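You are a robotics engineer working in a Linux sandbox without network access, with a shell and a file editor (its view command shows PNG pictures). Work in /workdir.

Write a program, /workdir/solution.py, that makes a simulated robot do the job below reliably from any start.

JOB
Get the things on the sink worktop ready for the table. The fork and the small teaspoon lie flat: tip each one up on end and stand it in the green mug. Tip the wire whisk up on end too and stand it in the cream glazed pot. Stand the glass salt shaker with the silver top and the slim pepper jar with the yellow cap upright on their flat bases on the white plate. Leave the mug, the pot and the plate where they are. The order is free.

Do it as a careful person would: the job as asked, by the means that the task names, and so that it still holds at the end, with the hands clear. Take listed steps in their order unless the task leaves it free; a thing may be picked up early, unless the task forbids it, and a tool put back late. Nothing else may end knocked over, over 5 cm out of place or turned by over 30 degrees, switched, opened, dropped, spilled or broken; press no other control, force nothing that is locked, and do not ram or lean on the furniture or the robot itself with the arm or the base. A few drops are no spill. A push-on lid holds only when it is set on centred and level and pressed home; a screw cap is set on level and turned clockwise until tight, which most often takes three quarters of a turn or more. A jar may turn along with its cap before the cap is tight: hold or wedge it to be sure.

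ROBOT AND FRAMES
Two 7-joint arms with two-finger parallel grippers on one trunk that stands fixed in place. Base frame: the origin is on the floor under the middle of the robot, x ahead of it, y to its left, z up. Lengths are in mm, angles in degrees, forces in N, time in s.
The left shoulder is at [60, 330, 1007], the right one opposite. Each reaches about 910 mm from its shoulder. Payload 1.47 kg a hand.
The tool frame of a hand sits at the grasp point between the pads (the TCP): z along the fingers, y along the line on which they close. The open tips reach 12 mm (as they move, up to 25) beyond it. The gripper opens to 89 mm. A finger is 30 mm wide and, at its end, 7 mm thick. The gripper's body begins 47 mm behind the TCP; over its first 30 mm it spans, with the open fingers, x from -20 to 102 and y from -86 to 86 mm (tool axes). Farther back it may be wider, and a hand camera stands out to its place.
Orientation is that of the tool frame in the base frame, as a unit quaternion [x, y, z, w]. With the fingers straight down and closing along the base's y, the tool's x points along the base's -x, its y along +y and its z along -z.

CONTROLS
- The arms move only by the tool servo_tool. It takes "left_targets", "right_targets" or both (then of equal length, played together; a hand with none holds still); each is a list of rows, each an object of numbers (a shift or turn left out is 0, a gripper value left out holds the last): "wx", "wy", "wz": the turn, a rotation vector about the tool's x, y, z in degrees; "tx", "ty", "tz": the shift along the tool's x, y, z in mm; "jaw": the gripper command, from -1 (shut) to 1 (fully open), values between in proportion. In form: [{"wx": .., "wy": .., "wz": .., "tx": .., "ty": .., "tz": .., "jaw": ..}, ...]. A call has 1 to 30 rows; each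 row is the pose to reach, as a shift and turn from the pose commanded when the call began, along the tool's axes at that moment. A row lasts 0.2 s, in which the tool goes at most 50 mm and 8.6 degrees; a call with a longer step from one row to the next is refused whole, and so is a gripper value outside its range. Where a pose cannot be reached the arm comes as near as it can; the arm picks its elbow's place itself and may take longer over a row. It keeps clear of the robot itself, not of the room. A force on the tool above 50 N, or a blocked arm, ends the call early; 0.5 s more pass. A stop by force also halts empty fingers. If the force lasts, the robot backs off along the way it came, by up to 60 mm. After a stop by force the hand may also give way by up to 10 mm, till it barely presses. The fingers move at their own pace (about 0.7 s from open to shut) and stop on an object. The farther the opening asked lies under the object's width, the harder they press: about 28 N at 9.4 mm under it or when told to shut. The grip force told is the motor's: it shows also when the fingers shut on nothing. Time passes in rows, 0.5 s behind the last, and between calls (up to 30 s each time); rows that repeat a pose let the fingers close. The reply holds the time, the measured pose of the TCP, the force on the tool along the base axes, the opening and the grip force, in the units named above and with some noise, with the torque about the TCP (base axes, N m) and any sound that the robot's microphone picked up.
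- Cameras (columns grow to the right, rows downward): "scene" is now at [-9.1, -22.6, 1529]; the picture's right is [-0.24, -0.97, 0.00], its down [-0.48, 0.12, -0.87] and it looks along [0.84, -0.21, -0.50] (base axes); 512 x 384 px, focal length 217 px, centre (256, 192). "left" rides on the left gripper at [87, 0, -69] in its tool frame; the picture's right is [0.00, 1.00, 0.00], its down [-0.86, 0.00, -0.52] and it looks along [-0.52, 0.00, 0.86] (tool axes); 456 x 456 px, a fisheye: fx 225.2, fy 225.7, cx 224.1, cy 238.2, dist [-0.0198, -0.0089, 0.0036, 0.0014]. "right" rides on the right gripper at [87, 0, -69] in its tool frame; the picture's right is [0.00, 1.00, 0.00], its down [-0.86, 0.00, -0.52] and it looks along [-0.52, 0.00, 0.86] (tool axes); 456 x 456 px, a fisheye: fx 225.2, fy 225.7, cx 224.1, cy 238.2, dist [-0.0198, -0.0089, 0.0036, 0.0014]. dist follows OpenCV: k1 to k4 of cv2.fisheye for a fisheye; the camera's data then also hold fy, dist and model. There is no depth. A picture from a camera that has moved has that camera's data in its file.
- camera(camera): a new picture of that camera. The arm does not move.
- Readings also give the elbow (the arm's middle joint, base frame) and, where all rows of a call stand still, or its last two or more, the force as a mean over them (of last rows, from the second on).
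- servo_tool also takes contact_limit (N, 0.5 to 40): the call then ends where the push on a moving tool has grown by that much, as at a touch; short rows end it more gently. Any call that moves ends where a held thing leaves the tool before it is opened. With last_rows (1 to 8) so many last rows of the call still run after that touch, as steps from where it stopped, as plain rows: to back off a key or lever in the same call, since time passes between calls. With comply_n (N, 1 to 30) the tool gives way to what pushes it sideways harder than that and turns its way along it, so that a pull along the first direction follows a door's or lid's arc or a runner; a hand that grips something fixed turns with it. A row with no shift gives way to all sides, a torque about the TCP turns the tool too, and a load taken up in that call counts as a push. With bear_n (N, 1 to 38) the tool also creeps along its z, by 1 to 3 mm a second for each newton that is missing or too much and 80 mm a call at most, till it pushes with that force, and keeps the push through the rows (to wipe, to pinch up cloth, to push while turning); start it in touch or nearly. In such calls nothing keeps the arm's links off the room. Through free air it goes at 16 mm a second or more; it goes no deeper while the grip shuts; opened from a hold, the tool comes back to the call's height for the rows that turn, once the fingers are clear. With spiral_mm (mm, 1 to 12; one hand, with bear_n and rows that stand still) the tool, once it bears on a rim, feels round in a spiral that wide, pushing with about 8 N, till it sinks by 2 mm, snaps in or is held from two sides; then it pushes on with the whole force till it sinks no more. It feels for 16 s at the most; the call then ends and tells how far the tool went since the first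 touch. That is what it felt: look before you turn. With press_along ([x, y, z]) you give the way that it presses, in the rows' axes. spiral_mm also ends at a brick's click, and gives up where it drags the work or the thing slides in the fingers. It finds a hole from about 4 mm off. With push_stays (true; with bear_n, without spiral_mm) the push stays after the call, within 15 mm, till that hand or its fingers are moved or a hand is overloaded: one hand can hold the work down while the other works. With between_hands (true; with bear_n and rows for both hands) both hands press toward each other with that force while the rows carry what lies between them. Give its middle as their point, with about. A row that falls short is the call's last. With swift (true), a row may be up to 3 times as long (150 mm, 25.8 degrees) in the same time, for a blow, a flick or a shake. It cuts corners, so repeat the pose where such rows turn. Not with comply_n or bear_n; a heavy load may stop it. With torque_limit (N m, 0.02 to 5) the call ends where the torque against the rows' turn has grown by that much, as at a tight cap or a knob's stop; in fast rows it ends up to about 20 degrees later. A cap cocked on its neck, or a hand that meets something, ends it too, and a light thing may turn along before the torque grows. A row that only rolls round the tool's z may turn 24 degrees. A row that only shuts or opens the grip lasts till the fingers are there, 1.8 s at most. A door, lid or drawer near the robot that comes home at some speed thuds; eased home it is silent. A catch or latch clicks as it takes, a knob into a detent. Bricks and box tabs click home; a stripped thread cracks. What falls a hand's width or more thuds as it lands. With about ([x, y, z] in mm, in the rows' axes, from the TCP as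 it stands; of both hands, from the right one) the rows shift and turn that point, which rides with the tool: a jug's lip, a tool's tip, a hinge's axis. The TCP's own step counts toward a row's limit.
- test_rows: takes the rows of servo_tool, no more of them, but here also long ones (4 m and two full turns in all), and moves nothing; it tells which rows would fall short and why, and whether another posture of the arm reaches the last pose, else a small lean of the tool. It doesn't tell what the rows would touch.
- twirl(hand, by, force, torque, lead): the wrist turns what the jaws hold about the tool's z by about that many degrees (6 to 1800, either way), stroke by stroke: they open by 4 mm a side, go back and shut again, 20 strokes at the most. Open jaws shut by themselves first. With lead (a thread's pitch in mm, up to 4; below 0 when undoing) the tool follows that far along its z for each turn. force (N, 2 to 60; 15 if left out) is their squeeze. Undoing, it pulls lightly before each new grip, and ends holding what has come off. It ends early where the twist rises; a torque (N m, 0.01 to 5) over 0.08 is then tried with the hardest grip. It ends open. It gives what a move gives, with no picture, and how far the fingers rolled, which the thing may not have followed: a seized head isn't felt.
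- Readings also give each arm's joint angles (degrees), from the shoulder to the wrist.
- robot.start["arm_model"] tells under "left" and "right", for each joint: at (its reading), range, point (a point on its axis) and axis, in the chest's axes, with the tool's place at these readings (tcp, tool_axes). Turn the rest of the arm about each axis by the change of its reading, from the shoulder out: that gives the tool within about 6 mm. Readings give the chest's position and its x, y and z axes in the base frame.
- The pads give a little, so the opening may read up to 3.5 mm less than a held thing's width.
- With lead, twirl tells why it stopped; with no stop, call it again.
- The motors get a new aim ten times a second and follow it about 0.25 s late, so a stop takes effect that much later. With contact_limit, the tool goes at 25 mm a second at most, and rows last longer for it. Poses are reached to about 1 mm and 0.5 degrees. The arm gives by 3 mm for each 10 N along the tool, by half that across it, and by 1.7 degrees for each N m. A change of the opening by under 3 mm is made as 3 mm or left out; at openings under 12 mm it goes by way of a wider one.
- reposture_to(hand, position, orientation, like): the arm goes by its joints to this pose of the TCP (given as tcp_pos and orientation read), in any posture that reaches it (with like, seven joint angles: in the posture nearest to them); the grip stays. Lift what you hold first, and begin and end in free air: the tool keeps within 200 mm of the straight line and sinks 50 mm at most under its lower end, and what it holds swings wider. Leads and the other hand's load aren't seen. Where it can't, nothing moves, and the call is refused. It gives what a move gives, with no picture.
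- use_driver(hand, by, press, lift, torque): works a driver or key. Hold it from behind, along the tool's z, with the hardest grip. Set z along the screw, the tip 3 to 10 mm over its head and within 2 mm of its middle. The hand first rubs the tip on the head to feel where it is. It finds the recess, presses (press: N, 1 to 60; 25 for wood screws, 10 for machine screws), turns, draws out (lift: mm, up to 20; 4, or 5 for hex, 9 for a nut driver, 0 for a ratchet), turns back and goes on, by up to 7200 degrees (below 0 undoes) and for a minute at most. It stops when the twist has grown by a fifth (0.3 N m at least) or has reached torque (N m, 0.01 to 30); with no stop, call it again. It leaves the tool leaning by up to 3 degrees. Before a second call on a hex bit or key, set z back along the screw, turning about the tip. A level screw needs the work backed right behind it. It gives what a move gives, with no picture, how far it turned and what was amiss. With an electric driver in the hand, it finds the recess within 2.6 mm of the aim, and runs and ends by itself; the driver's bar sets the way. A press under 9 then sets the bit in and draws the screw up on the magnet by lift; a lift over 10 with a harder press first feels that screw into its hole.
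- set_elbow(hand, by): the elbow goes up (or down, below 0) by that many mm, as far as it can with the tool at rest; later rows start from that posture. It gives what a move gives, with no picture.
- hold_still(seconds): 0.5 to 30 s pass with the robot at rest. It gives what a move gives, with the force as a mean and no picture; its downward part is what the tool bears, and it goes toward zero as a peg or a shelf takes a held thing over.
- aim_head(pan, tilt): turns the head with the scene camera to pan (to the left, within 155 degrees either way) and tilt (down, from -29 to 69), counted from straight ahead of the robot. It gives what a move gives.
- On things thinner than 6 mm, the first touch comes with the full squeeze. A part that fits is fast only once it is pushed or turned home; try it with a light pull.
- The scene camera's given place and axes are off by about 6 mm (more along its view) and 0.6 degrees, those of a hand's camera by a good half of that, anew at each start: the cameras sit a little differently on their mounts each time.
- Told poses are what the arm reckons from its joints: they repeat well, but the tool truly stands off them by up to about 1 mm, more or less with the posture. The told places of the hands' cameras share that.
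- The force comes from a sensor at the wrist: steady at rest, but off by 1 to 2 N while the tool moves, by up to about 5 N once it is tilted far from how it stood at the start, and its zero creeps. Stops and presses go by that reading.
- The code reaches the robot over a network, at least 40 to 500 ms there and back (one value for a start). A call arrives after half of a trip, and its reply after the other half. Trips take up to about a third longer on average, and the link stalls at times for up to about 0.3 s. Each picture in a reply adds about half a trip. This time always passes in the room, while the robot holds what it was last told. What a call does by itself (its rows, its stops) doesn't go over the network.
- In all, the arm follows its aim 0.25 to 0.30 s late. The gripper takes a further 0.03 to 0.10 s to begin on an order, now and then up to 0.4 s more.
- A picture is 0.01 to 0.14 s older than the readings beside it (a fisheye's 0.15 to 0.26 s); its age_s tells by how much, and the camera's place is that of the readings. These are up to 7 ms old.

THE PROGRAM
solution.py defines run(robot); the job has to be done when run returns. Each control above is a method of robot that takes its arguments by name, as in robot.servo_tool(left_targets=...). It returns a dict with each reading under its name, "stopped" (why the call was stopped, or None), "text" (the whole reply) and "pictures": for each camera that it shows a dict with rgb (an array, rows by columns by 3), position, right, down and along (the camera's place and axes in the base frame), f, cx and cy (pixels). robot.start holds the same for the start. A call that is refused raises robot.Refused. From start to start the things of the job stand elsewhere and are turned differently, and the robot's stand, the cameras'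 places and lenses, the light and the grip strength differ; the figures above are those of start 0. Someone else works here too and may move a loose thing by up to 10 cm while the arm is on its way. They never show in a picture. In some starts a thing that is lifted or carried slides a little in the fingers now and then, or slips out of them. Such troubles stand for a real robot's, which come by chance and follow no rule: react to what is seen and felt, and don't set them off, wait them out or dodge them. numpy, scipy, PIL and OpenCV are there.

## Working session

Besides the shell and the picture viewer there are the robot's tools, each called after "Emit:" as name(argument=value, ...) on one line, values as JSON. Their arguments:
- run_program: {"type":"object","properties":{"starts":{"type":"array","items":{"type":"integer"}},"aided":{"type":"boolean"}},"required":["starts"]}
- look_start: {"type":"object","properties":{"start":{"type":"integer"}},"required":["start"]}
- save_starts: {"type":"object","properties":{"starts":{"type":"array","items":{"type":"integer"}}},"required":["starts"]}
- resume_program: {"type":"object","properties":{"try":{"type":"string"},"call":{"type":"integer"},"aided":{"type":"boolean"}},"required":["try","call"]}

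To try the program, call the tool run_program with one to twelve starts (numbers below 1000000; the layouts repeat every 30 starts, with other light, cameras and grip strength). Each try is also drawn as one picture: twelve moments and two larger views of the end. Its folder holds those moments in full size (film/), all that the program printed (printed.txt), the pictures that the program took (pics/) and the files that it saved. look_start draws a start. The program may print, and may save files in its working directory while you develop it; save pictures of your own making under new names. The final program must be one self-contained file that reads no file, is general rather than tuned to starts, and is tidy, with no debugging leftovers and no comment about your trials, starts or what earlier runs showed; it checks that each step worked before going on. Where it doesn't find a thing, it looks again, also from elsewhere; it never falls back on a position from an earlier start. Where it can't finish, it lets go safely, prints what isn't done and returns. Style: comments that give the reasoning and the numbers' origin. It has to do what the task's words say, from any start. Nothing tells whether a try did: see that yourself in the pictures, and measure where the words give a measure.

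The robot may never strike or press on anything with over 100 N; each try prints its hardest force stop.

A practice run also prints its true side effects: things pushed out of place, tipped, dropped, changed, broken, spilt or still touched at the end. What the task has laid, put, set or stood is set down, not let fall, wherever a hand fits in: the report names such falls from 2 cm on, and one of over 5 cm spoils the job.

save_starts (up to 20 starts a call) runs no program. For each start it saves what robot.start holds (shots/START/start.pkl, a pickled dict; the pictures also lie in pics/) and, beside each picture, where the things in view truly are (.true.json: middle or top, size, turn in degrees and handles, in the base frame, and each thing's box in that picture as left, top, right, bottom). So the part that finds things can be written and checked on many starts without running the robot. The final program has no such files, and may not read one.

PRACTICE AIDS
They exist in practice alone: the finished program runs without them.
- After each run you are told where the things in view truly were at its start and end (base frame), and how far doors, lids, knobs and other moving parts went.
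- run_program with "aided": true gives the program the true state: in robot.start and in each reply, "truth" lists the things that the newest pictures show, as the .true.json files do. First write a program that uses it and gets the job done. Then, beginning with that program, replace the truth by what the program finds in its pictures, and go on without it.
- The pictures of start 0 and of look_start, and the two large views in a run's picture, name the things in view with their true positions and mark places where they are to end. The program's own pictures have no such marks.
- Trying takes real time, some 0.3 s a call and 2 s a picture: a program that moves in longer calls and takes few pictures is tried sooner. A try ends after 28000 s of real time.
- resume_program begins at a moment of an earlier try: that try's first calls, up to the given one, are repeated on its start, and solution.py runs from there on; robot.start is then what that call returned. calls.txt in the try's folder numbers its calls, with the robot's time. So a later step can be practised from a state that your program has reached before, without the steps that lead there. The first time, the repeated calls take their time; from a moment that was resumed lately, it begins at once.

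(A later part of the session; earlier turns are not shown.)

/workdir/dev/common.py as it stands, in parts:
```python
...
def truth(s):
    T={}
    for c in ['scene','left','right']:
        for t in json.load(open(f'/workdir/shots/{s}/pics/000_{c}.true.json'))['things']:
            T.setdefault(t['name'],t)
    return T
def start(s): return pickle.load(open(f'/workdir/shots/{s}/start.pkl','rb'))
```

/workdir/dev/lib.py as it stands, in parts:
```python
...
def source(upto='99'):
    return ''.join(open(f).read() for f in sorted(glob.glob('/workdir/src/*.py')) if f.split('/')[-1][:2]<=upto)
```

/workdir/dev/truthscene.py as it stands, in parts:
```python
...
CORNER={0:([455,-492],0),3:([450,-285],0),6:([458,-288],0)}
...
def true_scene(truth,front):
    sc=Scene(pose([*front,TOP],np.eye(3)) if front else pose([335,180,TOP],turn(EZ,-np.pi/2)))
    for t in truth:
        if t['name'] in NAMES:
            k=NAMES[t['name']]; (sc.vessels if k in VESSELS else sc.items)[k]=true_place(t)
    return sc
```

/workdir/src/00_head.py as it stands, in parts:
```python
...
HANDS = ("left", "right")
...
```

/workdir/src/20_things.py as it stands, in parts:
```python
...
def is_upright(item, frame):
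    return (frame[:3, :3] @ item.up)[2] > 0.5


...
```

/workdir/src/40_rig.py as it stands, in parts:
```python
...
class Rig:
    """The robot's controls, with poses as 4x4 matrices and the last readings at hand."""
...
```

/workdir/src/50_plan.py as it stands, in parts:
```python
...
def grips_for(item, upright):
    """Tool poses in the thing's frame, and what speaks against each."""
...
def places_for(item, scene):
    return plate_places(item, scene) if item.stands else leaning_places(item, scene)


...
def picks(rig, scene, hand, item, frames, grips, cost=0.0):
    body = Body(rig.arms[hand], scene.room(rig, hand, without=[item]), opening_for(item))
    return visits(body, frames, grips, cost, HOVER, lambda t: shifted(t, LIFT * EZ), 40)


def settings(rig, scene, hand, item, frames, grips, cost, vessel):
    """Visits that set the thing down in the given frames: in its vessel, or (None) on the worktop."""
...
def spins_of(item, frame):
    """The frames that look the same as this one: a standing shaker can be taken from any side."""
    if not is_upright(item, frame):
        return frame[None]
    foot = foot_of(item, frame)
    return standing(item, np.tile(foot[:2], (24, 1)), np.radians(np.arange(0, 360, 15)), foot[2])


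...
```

```bash
cd /workdir && cat src/50_plan.py dev/truthscene.py dev/t_plan.py dev/exp_shapes.py dev/build.py dev/lib.py dev/common.py dev/cam.py
```

```text
# --------------------------------------------------------------------------- choosing grips and places

HOVER = 75.0      # the hand waits this far over a grip: the tips are then above the tallest shaker
LIFT = 45.0       # a thing is lifted this far before it travels: 25 mm over the plate's rim
BACK_OFF = 55.0   # the open fingers draw back this far, which frees the thickest thing
LEAN = np.radians(20)   # enough that a utensil rests surely on the rim, too little for its foot to skid


class Scene:
    """Where things are believed to be."""

    def __init__(self, worktop):
        self.worktop = worktop
        self.vessels = {}     # vessel -> xy of its middle
        self.items = {}       # item -> frame
        self.placed = set()   # items that are in or on their vessel

    def room(self, rig, hand, without=(), bare=None):
        """The obstacles for one arm; those `without` are left out, and of `bare` only the rim counts."""
        drums, rods = [], []
        for vessel, xy in self.vessels.items():
            if vessel in without:
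                continue
            if vessel is bare:
                ring = np.r_[xy, vessel.rim] + heading(np.arange(13) * np.pi / 6) * (vessel.outer + vessel.inner) / 2
                half = (vessel.outer - vessel.inner) / 2
                rods += [np.r_[a - half * EZ, b - half * EZ, half + 1] for a, b in zip(ring[:-1], ring[1:])]
                drums.append((*xy, vessel.outer, vessel.rim - 2 * half - 8))
            else:
                drums.append((*xy, vessel.outer, vessel.rim))
            if vessel is MUG:    # its handle reaches 75 mm from the middle, to any side
                drums.append((*xy, 75, vessel.rim - 8))
        for item, frame in self.items.items():
            if item not in without:
                rods += item.rods(frame)
        other = HANDS[hand == "left"]
        return Room(self.worktop, drums, rods + arm_rods(rig.arms[other], rig.joints(other)))


def opening_for(item):
    """13 mm of room on each side of the thing, less than the gap between cutlery laid side by side."""
    return item.thick + 26.0


def grips_for(item, upright):
    """Tool poses in the thing's frame, and what speaks against each."""
    reach = tip_reach(item.thick)
    if upright:
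        tilt, x = grid(np.radians([0, 20, 35, 50, 65, 80, -20, -35, -50, -65]), item.grips)
        rot = inverse(erect(item, 0.0)) @ hand_turn(0.0, tilt)
        # The pads' middle lies some 14 mm behind the tips.
        return pose(item.centre_line(x) - rot[:, :, 2] * (reach - 14), rot), 0.5 * np.abs(tilt) + 0.2 * (tilt < 0)
    tilts = [15, 30, 45, 60, 0] if item.stands else [0, 12, 24, 36, -12, -24, -36]
    tilt, flip, rank = grid(np.radians(tilts), [0, 1], np.arange(len(item.grips)))
    rot = hand_turn(0.0, tilt) @ turn(EZ, np.pi * flip)
    # A thin handle is pinched with the tips' lower corner on the worktop, a thick one about its axis.
    x = np.array(item.grips, float)[rank]
    tip = item.centre_line(x) + rot[:, :, 2] * 12 * item.round
    tip[:, 2] = np.maximum(tip[:, 2] * item.round, 15 * np.abs(np.sin(tilt)) + 3 * item.round)
    # Tilted pads hold less of a thin handle; with the camera over the handle's end the hand can come lower.
    cost = (0.6 if item.round else 3.0) * (tilt - np.radians(6)) ** 2 + 0.4 * flip + 0.15 * rank
    return pose(tip - rot[:, :, 2] * reach, rot), cost


def leaning_places(item, scene):
    """Frames in which a utensil has its foot on the vessel's floor and its handle just short of the rim."""
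    vessel = item.vessel
    yaw, side = grid(np.radians(np.arange(0, 360, 15)), np.radians(np.arange(0, 360, 30)))
    toward = yaw + np.pi + side      # side 0 leans toward the hand
    rot = turn(EZ, toward) @ turn(EY, LEAN) @ turn(EZ, -toward) @ erect(item, yaw)
    skin = (item.skin() - item.foot) @ inverse(rot)
    rise = vessel.floor - skin[..., 2].min(1)
    inside = skin[..., 2] + rise[:, None] < vessel.rim + 2
    # Slide it toward the rim until 4 mm are left, about the error of the vessel's measured place.
    along = (skin * heading(toward)[:, None]).sum(-1)
    across = (skin * heading(toward + np.pi / 2)[:, None]).sum(-1)
    slack = np.sqrt(np.maximum((vessel.inner - 4) ** 2 - across ** 2, 0)) - along
    slide = np.where(inside, slack, np.inf).min(1)
    foot = np.r_[scene.vessels[vessel], 0] + heading(toward) * slide[:, None] + rise[:, None] * EZ
    frames = pose(foot - apply(rot, item.foot), rot)
    # Flat cutlery rests best on its face; leaning on its edge it rolls over first.
    cost = (0.0 if item.round else 0.5) * np.abs(np.sin(side))
    for other in scene.placed:
        if other.vessel is vessel and other is not item:
            cost = cost + 0.15 * np.maximum(8 - way_down_gap(item, frames, other, scene.items[other]), 0)
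    return frames, cost


def way_down_gap(item, frames, other, other_frame):
    """How near a thing comes to another while it is lowered into its place."""
    own, theirs = carried(frames, item.skin()), carried(other_frame, other.skin())
    d = own[:, :, None] - theirs
    d[..., 2] = np.maximum(d[..., 2], 0)     # on the way it passes through all higher places
    return np.linalg.norm(d, axis=-1).min((1, 2))


def plate_places(item, scene):
    """Frames in which a shaker stands on the plate's flat middle, with room for the other one."""
    # 30 mm from the middle the base stays 6 mm inside the flat, and two opposite shakers are 17 mm apart.
    where, yaw = grid(np.radians(np.arange(0, 360, 45)), np.radians(np.arange(0, 360, 20)))
    xy = scene.vessels[PLATE] + 31 * heading(where)[:, :2]
    gap = np.full(len(xy), np.inf)
    for other, frame in scene.items.items():
        if other is not item and other.stands:
            gap = np.minimum(gap, np.linalg.norm(xy - foot_of(other, frame)[:2], axis=1) - 43)
    keep = gap > 10
    return standing(item, xy, yaw, PLATE.floor)[keep], 0.1 * np.maximum(20 - gap[keep], 0)


def places_for(item, scene):
    return plate_places(item, scene) if item.stands else leaning_places(item, scene)


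def good_postures(body, tools, keep=3, step=7.5):
    """The best few postures for each tool pose: index of the pose, posture, and what speaks against it."""
    arm = body.arm
    # The point where joint 7's axis passes the wrist lies 76 mm from the wrist's centre, which reaches 646 mm.
    near = np.flatnonzero(np.linalg.norm(tools[:, :3, 3] - 247 * tools[:, :3, 2] - arm.shoulder, axis=1) < 722)
    index, q = arm.solve(tools[near], step)
    index = near[index]
    # Unfolded postures with the elbow up are the easiest to get into and out of.
    plain = (np.abs(q[:, 0]) < np.radians(110)) & (np.abs(q[:, 2]) < np.radians(120))
    index, q = index[plain], q[plain]
    gap = body.arm_clearance(q) if len(q) else np.zeros(0)
    cost = (0.04 * np.maximum(30 - gap, 0) + 3 * np.maximum(np.radians(14) - joint_room(q), 0)
            + 0.12 * (q[:, 0] ** 2 + q[:, 2] ** 2) + 0.04 * q[:, 4] ** 2)
    order = np.lexsort((cost, index))
    order = order[gap[order] > 8]
    rank = np.arange(len(order)) - np.searchsorted(index[order], index[order])
    # Neighbours in cost are nearly the same posture, so every third is taken.
    order = order[(rank % 3 == 0) & (rank < 3 * keep)]
    return index[order], q[order], cost[order]


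def straight_way(body, q, *tools):
    """The posture after straight moves through the tool poses, or None if the arm cannot make them."""
    for goal in tools:
        here = body.arm.forward(q)
        path = body.arm.follow(q, between(here, goal, int(gap_between(here, goal)[0] / 25) + 1))
        if path is None or body.arm_clearance(path).min() < 5:
            return None
        q = path[-1]
    return q


def load_of(item, grip):
    """The held thing's balls in the tool frame."""
    return np.c_[carried(np.linalg.inv(grip), item.balls[:, :3]), item.balls[:, 3]]


class Visit:
    """The hand comes down from `above` to `tool`, in the posture q at the top, and leaves by `away`."""

    def __init__(self, body, frame, tool, above, away, q, cost):
        self.body, self.frame, self.tool, self.above, self.away = body, frame, tool, above, away
        self.q, self.cost = q, cost
        self._end = False

    def end_posture(self):
        if self._end is False:
            self._end = straight_way(self.body, self.q, self.tool, self.away)
        return self._end


def visits(body, frames, grips, cost, rise, away, most):
    """For each grip, the best visits to any of the frames; `away` gives the pose to leave by."""
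    f, g = grid(np.arange(len(frames)), np.arange(len(grips)))
    tools = frames[f] @ grips[g]
    cost = np.broadcast_to(cost, (len(frames), len(grips))).ravel()
    reach = np.linalg.norm(tools[:, :3, 3] - 247 * tools[:, :3, 2] - body.arm.shoulder, axis=1)
    live = np.flatnonzero(reach < 722)
    gap = body.hand_clearance(tools[live], touching=True)
    live, gap = live[gap > 3], gap[gap > 3]
    for others in (away(tools[live]), shifted(tools[live], 0.3 * rise * EZ), shifted(tools[live], rise * EZ)):
        gap = np.minimum(gap, body.hand_clearance(others, touching=True))
    live, gap = live[gap > 3], gap[gap > 3]
    solvable = np.unique(body.arm.solve(tools[live], 10.0)[0])
    live, gap = live[solvable], gap[solvable]
    index, q, total = good_postures(body, shifted(tools[live], rise * EZ))
    total = total + cost[live[index]] + 0.08 * np.maximum(15 - gap[index], 0)
    found = [[] for _ in grips]
    for k in np.argsort(total):
        n = live[index[k]]
        if len(found[g[n]]) < most:
            found[g[n]].append(Visit(body, frames[f[n]], tools[n], shifted(tools[n], rise * EZ), away(tools[n]),
                                     q[k], total[k]))
    return found


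def picks(rig, scene, hand, item, frames, grips, cost=0.0):
    body = Body(rig.arms[hand], scene.room(rig, hand, without=[item]), opening_for(item))
    return visits(body, frames, grips, cost, HOVER, lambda t: shifted(t, LIFT * EZ), 40)


def settings(rig, scene, hand, item, frames, grips, cost, vessel):
    """Visits that set the thing down in the given frames: in its vessel, or (None) on the worktop."""
    deep = vessel in (MUG, POT)
    room = scene.room(rig, hand, without=[item], bare=vessel if deep else None)
    body = Body(rig.arms[hand], room, opening_for(item))
    rise = vessel.rim - vessel.floor + 22 if deep else LIFT
    return visits(body, frames, grips, cost[:, None], rise, lambda t: shifted(t, -BACK_OFF * t[..., :3, 2]), 80)


def pairings(takes, puts, start):
    """(cost, grip's index, take, put) for the likeliest pairs with the same grip."""
    pairs = []
    for g, (some_takes, some_puts) in enumerate(zip(takes, puts)):
        if some_takes and some_puts:
            qa, qb = np.array([v.q for v in some_takes]), np.array([v.q for v in some_puts])
            first = [v.cost for v in some_takes] + 0.05 * np.linalg.norm(qa - start, axis=1)
            cost = first[:, None] + [v.cost for v in some_puts] + 0.25 * np.linalg.norm(qa[:, None] - qb, axis=-1)
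            # The best put for each take and the other way round, so that one bad visit does not spoil all.
            chosen = {(a, b) for a, b in enumerate(cost.argmin(1))} | {(a, b) for b, a in enumerate(cost.argmin(0))}
            pairs += [(cost[a, b], g, some_takes[a], some_puts[b]) for a, b in chosen]
    return pairs


def carry_route(rig, scene, hand, item, grip, start, goal):
    body = Body(rig.arms[hand], scene.room(rig, hand, without=[item]), item.thick, load_of(item, grip))
    up = grip[:3, :3].T @ item.up
    level = item.stands and (rig.arms[hand].forward(start)[:3, :3] @ up)[2] > 0.95
    return find_route(body, start, goal, upright=up if level else None)


class Plan:
    def __init__(self, hand, grip, take, put, vessel):
        self.hand, self.grip, self.take, self.put, self.vessel = hand, grip, take, put, vessel


def spins_of(item, frame):
    """The frames that look the same as this one: a standing shaker can be taken from any side."""
    if not is_upright(item, frame):
        return frame[None]
    foot = foot_of(item, frame)
    return standing(item, np.tile(foot[:2], (24, 1)), np.radians(np.arange(0, 360, 15)), foot[2])


def first_workable(rig, scene, item, grips, pairs, vessel):
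    """The cheapest of the pairs (cost, grip's index, take, put, hand) that the arm can carry out."""
    routes_tried = 0
    for _, g, take, put, hand in sorted(pairs, key=lambda pair: pair[0])[:600]:
        if take.end_posture() is None or put.end_posture() is None:
            continue
        if carry_route(rig, scene, hand, item, grips[g], take.end_posture(), put.q) is not None:
            return Plan(hand, grips[g], take, put, vessel)
        routes_tried += 1
        if routes_tried > 5:
            break
    return None


def plan_transfer(rig, scene, item):
    """How to take a thing and set it in its place in one go; None if neither arm can."""
    frame = scene.items[item]
    grips, grip_cost = grips_for(item, is_upright(item, frame))
    frames, place_cost = places_for(item, scene)
    pairs = []
    for hand in HANDS:
        takes = picks(rig, scene, hand, item, spins_of(item, frame), grips, grip_cost)
        usable = [g for g, some in enumerate(takes) if some]
        if usable:
            puts = settings(rig, scene, hand, item, frames, grips[usable], place_cost, item.vessel)
            found = pairings([takes[g] for g in usable], puts, rig.joints(hand))
            pairs += [(cost, usable[g], take, put, hand) for cost, g, take, put in found]
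    return first_workable(rig, scene, item, grips, pairs, item.vessel)


NAMES={'teaspoon':SPOON,'fork':FORK,'whisk':WHISK,'salt shaker':SALT,'spice jar':PEPPER,'enamel mug':MUG,'glazed plant pot':POT,'side plate':PLATE}
CORNER={0:([455,-492],0),3:([450,-285],0),6:([458,-288],0)}
def true_place(t):
    k=NAMES[t['name']]; c=np.array(t.get('centre',t.get('top')))[:2]; a=np.radians(t['yaw'])
    if k is MUG: return c-15.5*heading(a)[:2]
    if k in VESSELS: return c
    if k.stands and t['tilt']<30: return standing(k,c,0.,t['foot_top_z'][0])
    return lying(c,a)
def true_scene(truth,front):
    sc=Scene(pose([*front,TOP],np.eye(3)) if front else pose([335,180,TOP],turn(EZ,-np.pi/2)))
    for t in truth:
        if t['name'] in NAMES:
            k=NAMES[t['name']]; (sc.vessels if k in VESSELS else sc.items)[k]=true_place(t)
    return sc
from common import *; import lib,time,sys; exec(lib.source('50')); exec(open('truthscene.py').read())
np.set_printoptions(precision=0,suppress=True,linewidth=170)
class R0:
    def __init__(s,d): s.start=d
for s in map(int,sys.argv[1:]):
    d=start(s); rig=Rig(R0(d)); sc=true_scene(truth(s).values(),CORNER.get(s,[None])[0])
    rig.now['left_joint angles']=[-20,-10,0,90,0,100,-90]; rig.now['right_joint angles']=[50,-10,0,75,0,125,-130]
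    for it in ITEMS:
        t=time.time(); p=plan_transfer(rig,sc,it)
        if p is None: print(s,it.name,'NONE',round(time.time()-t,1)); del sc.items[it]; continue
        up=p.put.frame[:3,:3]@it.up; z=p.put.tool[:3,2]; g=p.grip
        print(s,it.name[:5],p.hand[0],'x%d tilt%d flip%d'%(g[0,3],np.degrees(np.arcsin(g[0,2])),g[1,1]<0),'cost %.1f %.1f'%(p.take.cost,p.put.cost),'yaw %d pitch %d lean to %d'%(np.degrees(np.arctan2(z[1],z[0])),np.degrees(np.arcsin(-z[2])),np.degrees(np.arctan2(up[1],up[0]))),np.degrees(p.take.q),np.degrees(p.put.q),'%.1fs'%(time.time()-t))
        sc.items[it]=p.put.frame; sc.placed.add(it)
import pickle
def run(robot):
    rig=Rig(robot); T={t['name']:t for t in robot.start['truth']}; log=[]
    print(robot.start['truth'])
    wt=pose([340,182,TOP],turn(EZ,-np.pi/2))
    drums=[(*T['glazed plant pot']['centre'][:2],110,1125),(*T['enamel mug']['centre'][:2],75,990),(*T['side plate']['top'][:2],100,935),(*T['salt shaker']['centre'][:2],22,1000),(*T['spice jar']['centre'][:2],22,1015)]
    w=T['whisk']; c=np.array(w['centre']); u=heading(np.radians(w['yaw']))
    def look(h,X,az,el,dist,tag):
        o='left' if h=='right' else 'right'
        room=Room(wt,drums,[np.r_[c-u*120,c+u*120,30]]+arm_rods(rig.arms[o],rig.joints(o))); b=Body(rig.arms[h],room,OPEN)
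        d=heading(np.radians(az))*np.cos(np.radians(el))-EZ*np.sin(np.radians(el)); cam=np.array(X)-d*dist
        yaw,tilt=grid(np.radians(np.arange(0,360,10)),np.radians(np.arange(-60,120,10))); R=hand_turn(yaw,tilt)
        tools=pose(cam-apply(R,[87,0,-69]),R); off=np.degrees(np.arccos(apply(R,unit([-.3,0,.95]))@d)); k=(off<22)&(b.hand_clearance(tools)>10)
        i,q=b.arm.solve(tools[k]); g=b.arm_clearance(q) if len(q) else q[:,0]; 
        if not (g>15).any(): print('none',tag); return
        cost=np.linalg.norm(q-rig.joints(h),axis=1)+off[k][i]*.1+100*(g<15); way=find_route(b,rig.joints(h),q[np.argmin(cost)])
        if way is None: print('no way',tag); return
        try: rig.travel(h,way)
        except Setback as e: print('setback',tag,e)
        print(tag,len(way),np.degrees(way[-1]-rig.joints(h)).round(1))
        rig.rest(); p=dict(rig.picture(h)); p['tag']=tag; log.append(p)
    for n in('fork','teaspoon','whisk'):
        t=T[n]; h='right' if n=='whisk' else 'left'
        look(h,t['centre'],0,89,190,n+' top')
        for s in(90,-90): look('left',t['centre'],t['yaw']+s,20,230,n+' side')
    look('left',T['enamel mug']['centre'],-20,65,220,'mug top'); look('left',T['enamel mug']['centre'],-30,20,220,'mug side')
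    look('left',T['glazed plant pot']['centre'],-50,5,400,'pot side')
    look('left',T['salt shaker']['centre'],-90,15,230,'salt side')
    look('left',[450,250,910],0,80,300,'away')
    look('right',T['spice jar']['centre'],-60,45,190,'jar side'); look('right',T['salt shaker']['centre'],0,45,190,'salt side');look('right',T['side plate']['top'],0,40,260,'plate')
    look('right',T['glazed plant pot']['centre'],0,65,380,'pot top')
    pickle.dump((T,log),open('pics.pkl','wb'))
import sys,lib
src=lib.source(sys.argv[1])
for f in sys.argv[2:]: src+=open('/workdir/dev/'+f).read()
open('/workdir/solution.py','w').write(src)
import glob
def source(upto='99'):
    return ''.join(open(f).read() for f in sorted(glob.glob('/workdir/src/*.py')) if f.split('/')[-1][:2]<=upto)
import json,pickle,numpy as np,cv2,glob
def truth(s):
    T={}
    for c in ['scene','left','right']:
        for t in json.load(open(f'/workdir/shots/{s}/pics/000_{c}.true.json'))['things']:
            T.setdefault(t['name'],t)
    return T
def start(s): return pickle.load(open(f'/workdir/shots/{s}/start.pkl','rb'))
import numpy as np,cv2
def project(p,X):
    d=np.asarray(X,float)-p['position']; x=d@p['right']; y=d@p['down']; z=d@p['along']
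    if p.get('model')=='fisheye':
        r=np.hypot(x,y)+1e-9; th=np.arctan2(r,z); k=p['dist']; t2=th*th
        s=th*(1+t2*(k[0]+t2*(k[1]+t2*(k[2]+t2*k[3]))))/r
        return np.stack([p['cx']+p['f']*x*s,p['cy']+p['fy']*y*s],-1), th<1.05
    zz=np.maximum(z,1)
    return np.stack([p['cx']+p['f']*x/zz,p['cy']+p['f']*y/zz],-1), z>1
def ray(p,uv):
    uv=np.asarray(uv,float); x=(uv[...,0]-p['cx'])/p['f']; y=(uv[...,1]-p['cy'])/p.get('fy',p['f'])
    if p.get('model')=='fisheye':
        rd=np.hypot(x,y)+1e-9; th=rd.copy(); k=p['dist']
        for _ in range(8):
            t2=th*th; th=rd/(1+t2*(k[0]+t2*(k[1]+t2*(k[2]+t2*k[3]))))
        x,y,z=x/rd*np.sin(th),y/rd*np.sin(th),np.cos(th)
    else: z=np.ones_like(x)
    d=x[...,None]*p['right']+y[...,None]*p['down']+z[...,None]*p['along']
    return d/np.linalg.norm(d,axis=-1,keepdims=True)
def ortho(p,z,x0=250,x1=1100,y0=-600,y1=400,res=2):
    xs=np.arange(x1,x0,-res); ys=np.arange(y1,y0,-res)
    X=np.stack(np.broadcast_arrays(xs[:,None],ys[None],z),-1)
    uv,ok=project(p,X); im=cv2.remap(p['rgb'],uv[...,0].astype('f4'),uv[...,1].astype('f4'),cv2.INTER_CUBIC); im[~ok]=0
    return im
```

View /workdir/start0/pics/000_scene.png

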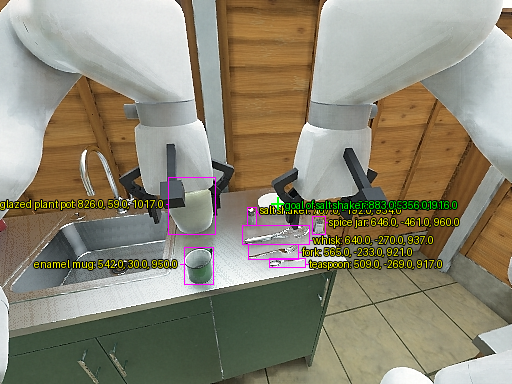

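Emit:
look_start(start=1)

```text
clock: 0.0
left_tcp_pos: [303.6, 102.9, 1316.1]
left_orientation: [0.0, 1.0, -0.002, 0.001]
left_contact_force: [0.0, 0.0, 0.0]
left_ft_torque: [0.0, 0.0, 0.0]
left_grip_width: 88.7
left_finger_force: 0.1
left_joint angles: [34.2, -6.6, 7.2, 61.9, 1.1, 124.5, -138.0]
left_elbow: [71.0, 314.0, 1303.9]
right_tcp_pos: [282.6, -152.2, 1315.7]
right_orientation: [0.0, 1.0, -0.001, 0.0]
right_contact_force: [0.0, 0.0, 0.0]
right_ft_torque: [0.0, 0.0, 0.0]
right_grip_width: 88.7
right_finger_force: 0.1
right_joint angles: [51.0, -15.8, -8.0, 70.7, -2.7, 124.9, -138.3]
right_elbow: [47.0, -358.0, 1303.0]
chest position: [0.0, -0.0, 1006.9]
chest axes: [[1.0, 0.0, 0.0], [0.0, 1.0, 0.0], [0.0, 0.0, 1.0]]
head pan, tilt: [-12.9, 37.9]
pictures: runs/008_start1/pics/000_scene.png, runs/008_start1/pics/000_right.png, runs/008_start1/pics/000_left.png
```

```bash
cd /workdir/dev && python3 -c "
from common import *
for s in range(30):
    T=truth(s)
    print(s,' '.join('%s(%d,%d,%d)'%(n.split()[-1][:4],*(T[n].get('centre',T[n].get('top'))[:2]),T[n]['yaw']) if n in T else n+' ??' for n in ['teaspoon','fork','whisk','salt shaker','spice jar','enamel mug','glazed plant pot','side plate']))
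"; ls /workdir/runs /workdir/pics
```

```text
0 teas(509,-269,91) fork(565,-233,-90) whis(640,-270,-92) shak(767,-192,-20) jar(646,-461,-17) mug(542,30,-36) pot(826,59,-86) plat(883,-356,-16)
1 teas(589,163,-3) fork(603,85,-180) whis(466,-2,11) shak(413,-224,-131) jar(492,-270,177) mug(894,94,10) pot(893,-120,90) plat(652,-226,16)
2 teas(535,145,-7) fork(496,85,-180) whis(496,20,180) shak(414,-59,-70) jar(380,-250,-78) mug(774,71,163) pot(810,-184,78) plat(542,-258,102)
3 teas(477,-5,95) fork(535,-110,-90) whis(600,-110,-90) shak(734,-259,67) jar(827,-261,-62) mug(514,255,44) pot(807,236,115) plat(817,-59,-170)
4 teas(384,77,-83) fork(515,94,-76) whis(540,-78,180) shak(386,-217,-49) jar(378,-373,97) mug(837,76,159) pot(872,-239,-24) plat(590,-299,84)
5 teas(556,143,-23) fork(540,21,-180) whis(540,-44,-180) shak(387,37,10) jar(424,-113,179) mug(859,60,-160) pot(853,-165,107) plat(570,-202,-5)
6 teas(510,-52,-90) fork(565,-52,-90) whis(630,-52,-90) shak(544,-197,155) jar(844,-146,48) mug(553,223,-58) pot(912,240,-10) plat(820,-2,180)
7 teas(415,152,-31) fork(446,50,11) whis(540,-47,-180) shak(386,-157,-40) jar(435,-405,-79) mug(810,105,131) pot(861,-185,-35) plat(590,-237,90)
8 teas(540,171,-180) fork(540,116,-180) whis(488,45,-5) shak(421,-203,40) jar(426,-113,-55) mug(771,107,164) pot(836,-180,-100) plat(590,-139,90)
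9 teas(645,145,-171) fork(572,85,-180) whis(572,20,180) shak(419,-95,-120) jar(385,-261,105) mug(809,122,-25) pot(868,-159,81) plat(605,-160,81)
10 teas(562,134,76) fork(707,105,-76) whis(540,-117,-180) shak(400,-216,107) jar(389,-409,-118) mug(879,136,-135) pot(899,-260,-81) plat(590,-307,90)
11 teas(601,140,-86) fork(540,35,-180) whis(540,-30,-180) shak(400,93,12) jar(398,-392,-55) mug(887,66,-168) pot(858,-158,-111) plat(560,-204,73)
12 teas(587,111,46) fork(540,-7,-180) whis(540,-72,-180) shak(492,73,-99) jar(381,-248,-11) mug(902,42,-62) pot(878,-187,74) plat(611,-229,-90)
13 teas(531,144,-166) fork(619,85,-180) whis(619,20,180) shak(383,-64,46) jar(425,-310,-77) mug(866,105,-167) pot(909,-120,90) plat(671,-147,-3)
14 teas(514,143,147) fork(540,22,-180) whis(540,-43,180) shak(450,-132,25) jar(446,-296,-55) mug(812,60,-72) pot(891,-158,73) plat(623,-330,89)
15 teas(352,128,106) fork(542,51,-1) whis(490,-19,-180) shak(338,-144,-151) jar(347,-358,-161) mug(864,58,-126) pot(824,-182,-125) plat(532,-263,-13)
16 teas(448,133,179) fork(501,85,-180) whis(596,-7,180) shak(384,-223,31) jar(396,-347,-26) mug(838,49,13) pot(827,-273,140) plat(553,-196,178)
17 teas(540,176,-180) fork(650,128,-1) whis(540,56,-180) shak(386,-83,111) jar(646,-89,-95) mug(891,102,-15) pot(875,-157,-143) plat(509,-308,-155)
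18 teas(645,140,-16) fork(490,46,-180) whis(440,-11,179) shak(364,-292,10) jar(338,-94,-174) mug(889,79,89) pot(848,-156,8) plat(588,-199,18)
19 teas(647,159,5) fork(540,114,-180) whis(540,49,-180) shak(398,128,-130) jar(457,-307,-64) mug(858,94,173) pot(857,-223,9) plat(615,-169,178)
20 teas(680,167,-170) fork(577,85,-180) whis(577,20,180) shak(395,-24,6) jar(392,-277,71) mug(886,108,-120) pot(892,-136,-74) plat(611,-237,-98)
21 teas(509,140,-180) fork(569,85,-177) whis(509,20,-180) shak(389,-70,90) jar(415,-375,106) mug(815,124,-11) pot(863,-132,135) plat(556,-141,-78)
22 teas(663,139,54) fork(537,-90,-151) whis(500,20,180) shak(407,113,170) jar(385,-305,-29) mug(919,79,-3) pot(805,-192,-170) plat(542,-277,-80)
23 teas(435,114,-24) fork(681,81,113) whis(540,-103,-180) shak(396,-191,19) jar(409,-333,-55) mug(862,88,89) pot(867,-308,-157) plat(590,-293,90)
24 teas(709,105,13) fork(512,123,176) whis(497,-41,-170) shak(370,-135,-106) jar(416,-405,-40) mug(810,0,8) pot(776,-248,-10) plat(540,-258,90)
25 teas(399,91,-79) fork(540,31,-180) whis(540,-34,-180) shak(446,-136,-147) jar(418,-258,153) mug(936,89,-14) pot(883,-156,-91) plat(590,-224,90)
26 teas(729,57,-180) fork(446,97,-161) whis(544,-69,170) shak(405,-199,-148) jar(391,-328,-106) mug(871,36,97) pot(889,-216,11) plat(579,-357,2)
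27 teas(445,139,-78) fork(589,85,-180) whis(589,20,-180) shak(448,-128,-19) jar(416,-224,-13) mug(874,77,88) pot(879,-120,90) plat(631,-187,-111)
28 teas(526,112,50) fork(650,105,-116) whis(524,-52,180) shak(415,-316,-87) jar(444,-247,78) mug(860,-31,-178) pot(839,-235,93) plat(590,-251,90)
29 teas(538,130,-97) fork(418,-2,94) whis(490,-145,180) shak(397,-225,-118) jar(367,-395,18) mug(695,92,153) pot(799,-311,-117) plat(540,-335,90)
/workdir/pics:
a.png
b.png
lay.png
m0.png
m1.png
m2.png

/workdir/runs:
002_start1
004_start1
005_start1
006_start0
007_start23
008_start1
```

```bash
cd /workdir/dev && cat > t_dbg.py <<'E'
from common import *; import lib,time,sys; exec(lib.source('50')); exec(open('truthscene.py').read())
np.set_printoptions(precision=1,suppress=True,linewidth=170)
class R0:
    def __init__(s,d): s.start=d
for s in (0,6):
    d=start(s); rig=Rig(R0(d)); T=truth(s); print(T['spice jar']); sc=true_scene(T.values(),CORNER.get(s,[None])[0])
    print(sc.items[PEPPER], is_upright(PEPPER,sc.items[PEPPER]))
    rig.now['left_joint angles']=[-20,-10,0,90,0,100,-90]; rig.now['right_joint angles']=[50,-10,0,75,0,125,-130]
    item=PEPPER; frame=sc.items[item]
    grips, grip_cost = grips_for(item, is_upright(item, frame))
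    frames, place_cost = places_for(item, sc)
    for hand in HANDS:
        takes = picks(rig, sc, hand, item, spins_of(item, frame), grips, grip_cost)
        puts = settings(rig, sc, hand, item, frames, grips, place_cost, item.vessel)
        print(hand,[len(t) for t in takes],[len(t) for t in puts])
E
python3 t_dbg.py
```

```text
{'name': 'spice jar', 'centre': [646.0, -461.0, 960.0], 'size': [43.0, 43.0, 100.0], 'yaw': -17.0, 'tilt': 0, 'foot_top_z': [910.0, 1010.0], 'box': [312, 216, 325, 234]}
[[  -0.    -0.    -1.   667.5]
 [   0.    -1.     0.  -461. ]
 [  -1.     0.     0.   961. ]
 [   0.     0.     0.     1. ]] True
left [0, 0, 0, 0, 0, 0, 0, 0, 0, 0] [0, 0, 0, 0, 0, 0, 0, 0, 0, 0]
right [40, 38, 38, 24, 0, 0, 40, 38, 33, 32] [0, 0, 13, 80, 0, 0, 0, 29, 80, 80]
{'name': 'spice jar', 'centre': [844.0, -146.0, 960.0], 'size': [43.0, 43.0, 100.0], 'yaw': 48.0, 'tilt': 0, 'foot_top_z': [910.0, 1010.0], 'box': [327, 182, 339, 198]}
[[  -0.    -0.    -1.   865.5]
 [   0.    -1.     0.  -146. ]
 [  -1.     0.     0.   961. ]
 [   0.     0.     0.     1. ]] True
left [0, 0, 0, 0, 0, 0, 0, 0, 0, 0] [0, 0, 12, 76, 0, 0, 0, 23, 80, 80]
right [0, 0, 2, 19, 0, 0, 0, 6, 20, 21] [0, 0, 15, 80, 0, 0, 0, 27, 80, 80]
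```

```bash
cd /workdir/dev && python3 -c "
import pickle,numpy as np,cv2
T,log=pickle.load(open('../runs/007_start23/pics.pkl','rb'))
print([p['tag'] for p in log])
ims=[p['rgb'] for p in log]
sel=[ims[i] for i in (0,3,6,len(ims)-1,len(ims)-2,len(ims)-3)]
cv2.imwrite('../pics/a.png',np.vstack([np.hstack(sel[:3]),np.hstack(sel[3:])])[...,::-1])
"
```

```text
['fork top', 'fork side', 'teaspoon top', 'teaspoon side', 'teaspoon side', 'whisk top', 'whisk side', 'mug top', 'mug side', 'salt side', 'away', 'jar side', 'salt side', 'plate', 'pot top']
```

View /workdir/pics/a.png

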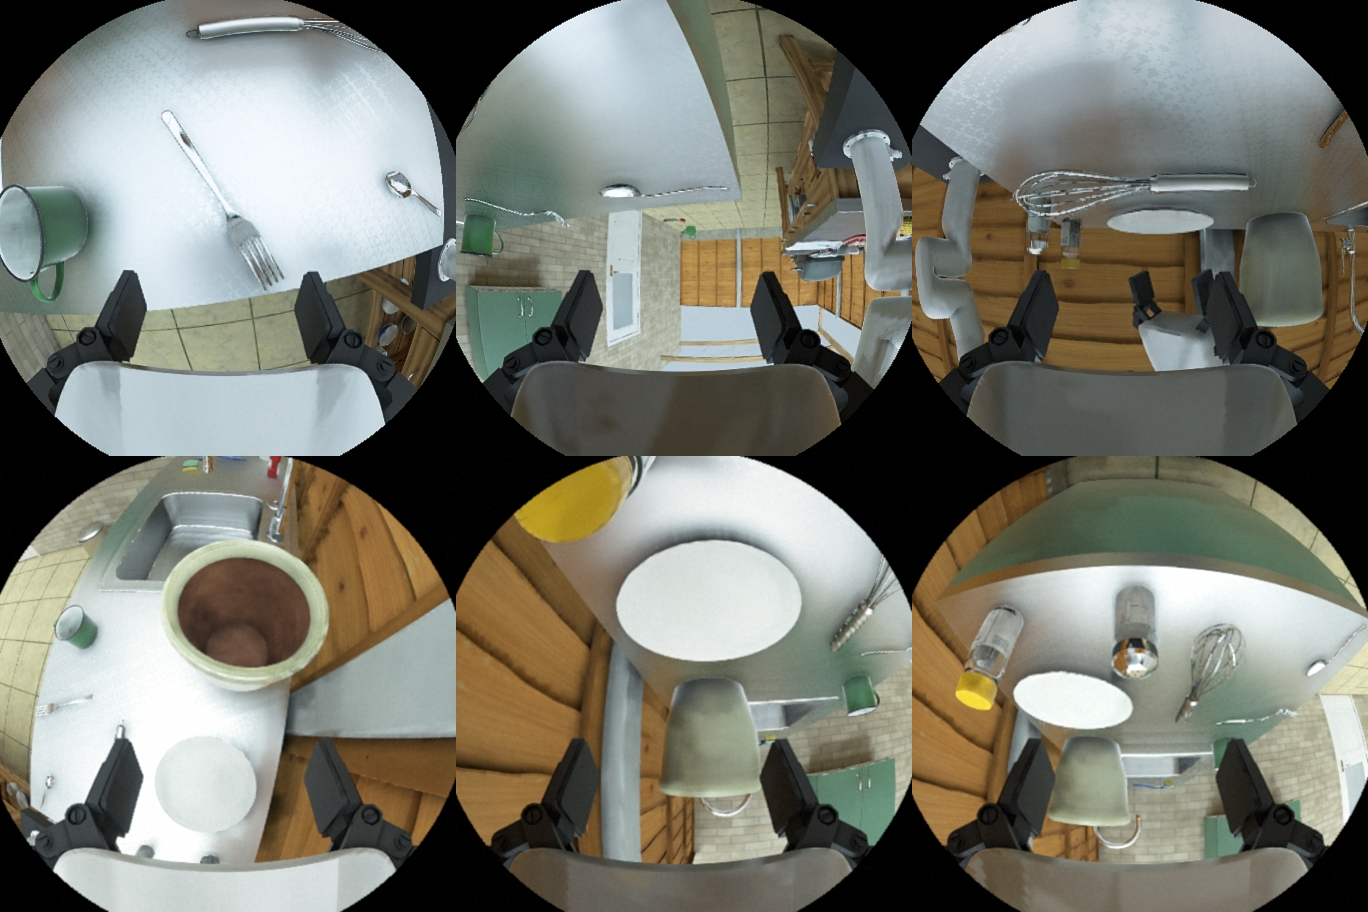

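```bash
cd /workdir && df -h . | tail -1; ls runs/007_start23 runs/007_start23/pics | head -50; cat runs/007_start23/pics/*_left.json | head -c 900; echo; head -c 1500 runs/007_start23/calls.txt; tail -c 2500 runs/007_start23/printed.txt; du -sh runs/*
```

```text
/dev/vda        252G  1.6G   80G   2% /
runs/007_start23:
calls.txt
film
film.png
pics
pics.pkl
printed.txt
solution.py

runs/007_start23/pics:
000_left.json
000_left.png
000_right.json
000_right.png
000_scene.json
000_scene.png
003_left.json
003_left.png
008_left.json
008_left.png
012_left.json
012_left.png
017_left.json
017_left.png
022_left.json
022_left.png
025_right.json
025_right.png
029_left.json
029_left.png
034_left.json
034_left.png
038_left.json
038_left.png
042_left.json
042_left.png
045_left.json
045_left.png
049_right.json
049_right.png
052_right.json
052_right.png
056_right.json
056_right.png
062_right.json
062_right.png
{"position": [221.8, 85.7, 1385.1], "right": [0.0001, 1.0, 0.0023], "down": [0.8566, -0.0013, 0.5161], "along": [0.5161, 0.002, -0.8566], "f": 225.2, "cx": 224.1, "cy": 238.2, "fy": 225.7, "dist": [-0.0198, -0.0089, 0.0036, 0.0014], "model": "fisheye", "age_s": 0.224}{"position": [676.6, 82.0, 1111.2], "right": [-0.9839, 0.1789, 0.0005], "down": [0.1756, 0.9653, 0.1929], "along": [0.0341, 0.1899, -0.9812], "f": 225.2, "cx": 224.1, "cy": 238.2, "fy": 225.7, "dist": [-0.0198, -0.0089, 0.0036, 0.0014], "model": "fisheye", "age_s": 0.239}{"position": [481.3, -3.2, 1000.1], "right": [-0.341, 0.9401, 0.0019], "down": [0.1442, 0.0503, 0.9883], "along": [0.929, 0.3372, -0.1527], "f": 225.2, "cx": 224.1, "cy": 238.2, "fy": 225.7, "dist": [-0.0198, -0.0089, 0.0036, 0.0014], "model": "fisheye", "age_s": 0.232}{"position": [430.7, 114.8, 1107.3], "right": [-1.0, -0.0038, -0.0013], "down": [-0.004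, 0
1 1.9 s reposture_to
2 3.0 s hold_still
3 3.2 s camera
4 5.2 s reposture_to
5 7.0 s reposture_to
6 8.2 s hold_still
7 8.4 s camera
8 11.1 s reposture_to
9 12.3 s hold_still
10 12.5 s camera
11 14.1 s reposture_to
12 15.6 s reposture_to
13 16.8 s hold_still
14 16.9 s camera
15 18.8 s reposture_to
16 21.2 s reposture_to
17 22.5 s hold_still
18 22.7 s camera
19 24.6 s reposture_to
20 25.9 s hold_still
21 26.1 s camera
22 28.7 s reposture_to
23 29.8 s hold_still
24 30.0 s camera
25 32.7 s reposture_to
26 34.5 s reposture_to
27 35.7 s hold_still
28 35.9 s camera
29 39.5 s reposture_to
30 40.7 s hold_still
31 40.9 s camera
32 43.6 s reposture_to
33 44.8 s hold_still
34 45.0 s camera
35 47.8 s reposture_to
36 48.9 s hold_still
37 49.1 s camera
38 51.4 s reposture_to
39 52.6 s hold_still
40 52.8 s camera
41 54.9 s reposture_to
42 56.1 s hold_still
43 56.3 s camera
44 57.9 s reposture_to
45 59.1 s hold_still
46 59.3 s camera
47 61.8 s reposture_to
48 63.4 s reposture_to
49 65.5 s reposture_to
50 66.7 s hold_still
51 66.9 s camera
[{'name': 'teaspoon', 'centre': [435.0, 114.0, 917.0], 'size': [140.0, 29.0, 14.0], 'yaw': -24.0, 'tilt': 0, 'foot_top_z': [910.0, 924.0], 'handles': [[417.0, 122.0, 917.0]]}, {'name': 'enamel mug', 'centre': [862.0, 88.0, 950.0], 'size': [118.0, 86.0, 80.0], 'yaw': 89.0, 'tilt': 0, 'foot_top_z': [910.0, 990.0], 'handles': [[864.0, 145.0, 961.0]]}, {'name': 'fork', 'centre': [681.0, 81.0, 921.0], 'size': [195.0, 25.0, 22.0], 'yaw': 113.0, 'tilt': 0, 'foot_top_z': [910.0, 932.0], 'handles': [[692.0, 56.0, 917.0]]}, {'name': 'whisk', 'centre': [540.0, -103.0, 937.0], 'size': [289.0, 56.0, 53.0], 'yaw': -180.0, 'tilt': 0, 'foot_top_z': [910.0, 963.0], 'handles': [[620.0, -101.0, 924.0]]}, {'name': 'glazed plant pot', 'centre': [867.0, -308.0, 1017.0], 'size':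 [216.0, 211.0, 215.0], 'yaw': -157.0, 'tilt': 0, 'foot_top_z': [910.0, 1125.0]}, {'name': 'spice jar', 'centre': [409.0, -333.0, 960.0], 'size': [43.0, 43.0, 100.0], 'yaw': -55.0, 'tilt': 0, 'foot_top_z': [910.0, 1010.0]}, {'name': 'side plate', 'top': [590.0, -293.0, 916.0], 'size': [117.0, 117.0], 'yaw': 90.0}, {'name': 'salt shaker', 'centre': [396.0, -191.0, 954.0], 'size': [42.0, 42.0, 88.0], 'yaw': 19.0, 'tilt': 0, 'foot_top_z': [910.0, 998.0]}, {'name': 'lid', 'centre': [409.0, -333.0, 1004.0], 'size': [39.0, 39.0, 18.0], 'yaw': -55.0, 'tilt': 0, 'foot_top_z': [995.0, 1013.0]}]
fork top 2 [ 0.2 -0.1 -0.2  0.   0.  -0.1  0.2]
none fork side
fork side 2 [-2.   0.3  2.2 -0.3 -0.1  0.6  0.1]
teaspoon top 2 [ 1.7  0.3 -1.6 -0.3 -0.6  0.   0.2]
teaspoon side 2 [-1.6  0.4  2.1 -0.3 -0.4  0.6  0.2]
teaspoon side 2 [ 2.9  0.2 -3.3 -0.   0.4  0.3 -0.6]
whisk top 2 [ 1.7 -0.2 -2.6  0.5  1.2 -0.2 -0.9]
whisk side 2 [-2.9 -0.   3.2  0.2 -0.2 -0.2  0.2]
none whisk side
mug top 2 [-0.7  0.   0.8 -0.1 -0.8  0.3  0.6]
mug side 2 [-0.8 -0.1  1.  -0.1 -1.  -0.1  0.5]
none pot side
salt side 2 [ 0.7 -0.  -0.5 -0.  -0.2 -0.2  0.3]
away 2 [ 1.3  0.3 -0.5 -0.3 -1.   0.4  1.1]
jar side 2 [-1.2  0.3  1.  -0.3  0.5  0.2 -0.3]
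salt side 2 [-2.9 -0.7  2.1 -0.1  2.8  0.1 -2.1]
plate 2 [-0.2 -0.1  0.3  0.1 -0.2  0.   0.4]
pot top 4 [ 3.3  0.1 -3.5  0.1  0.3  0.  -0. ]
888K	runs/002_start1
14M	runs/004_start1
15M	runs/005_start1
118M	runs/006_start0
19M	runs/007_start23
888K	runs/008_start1
```

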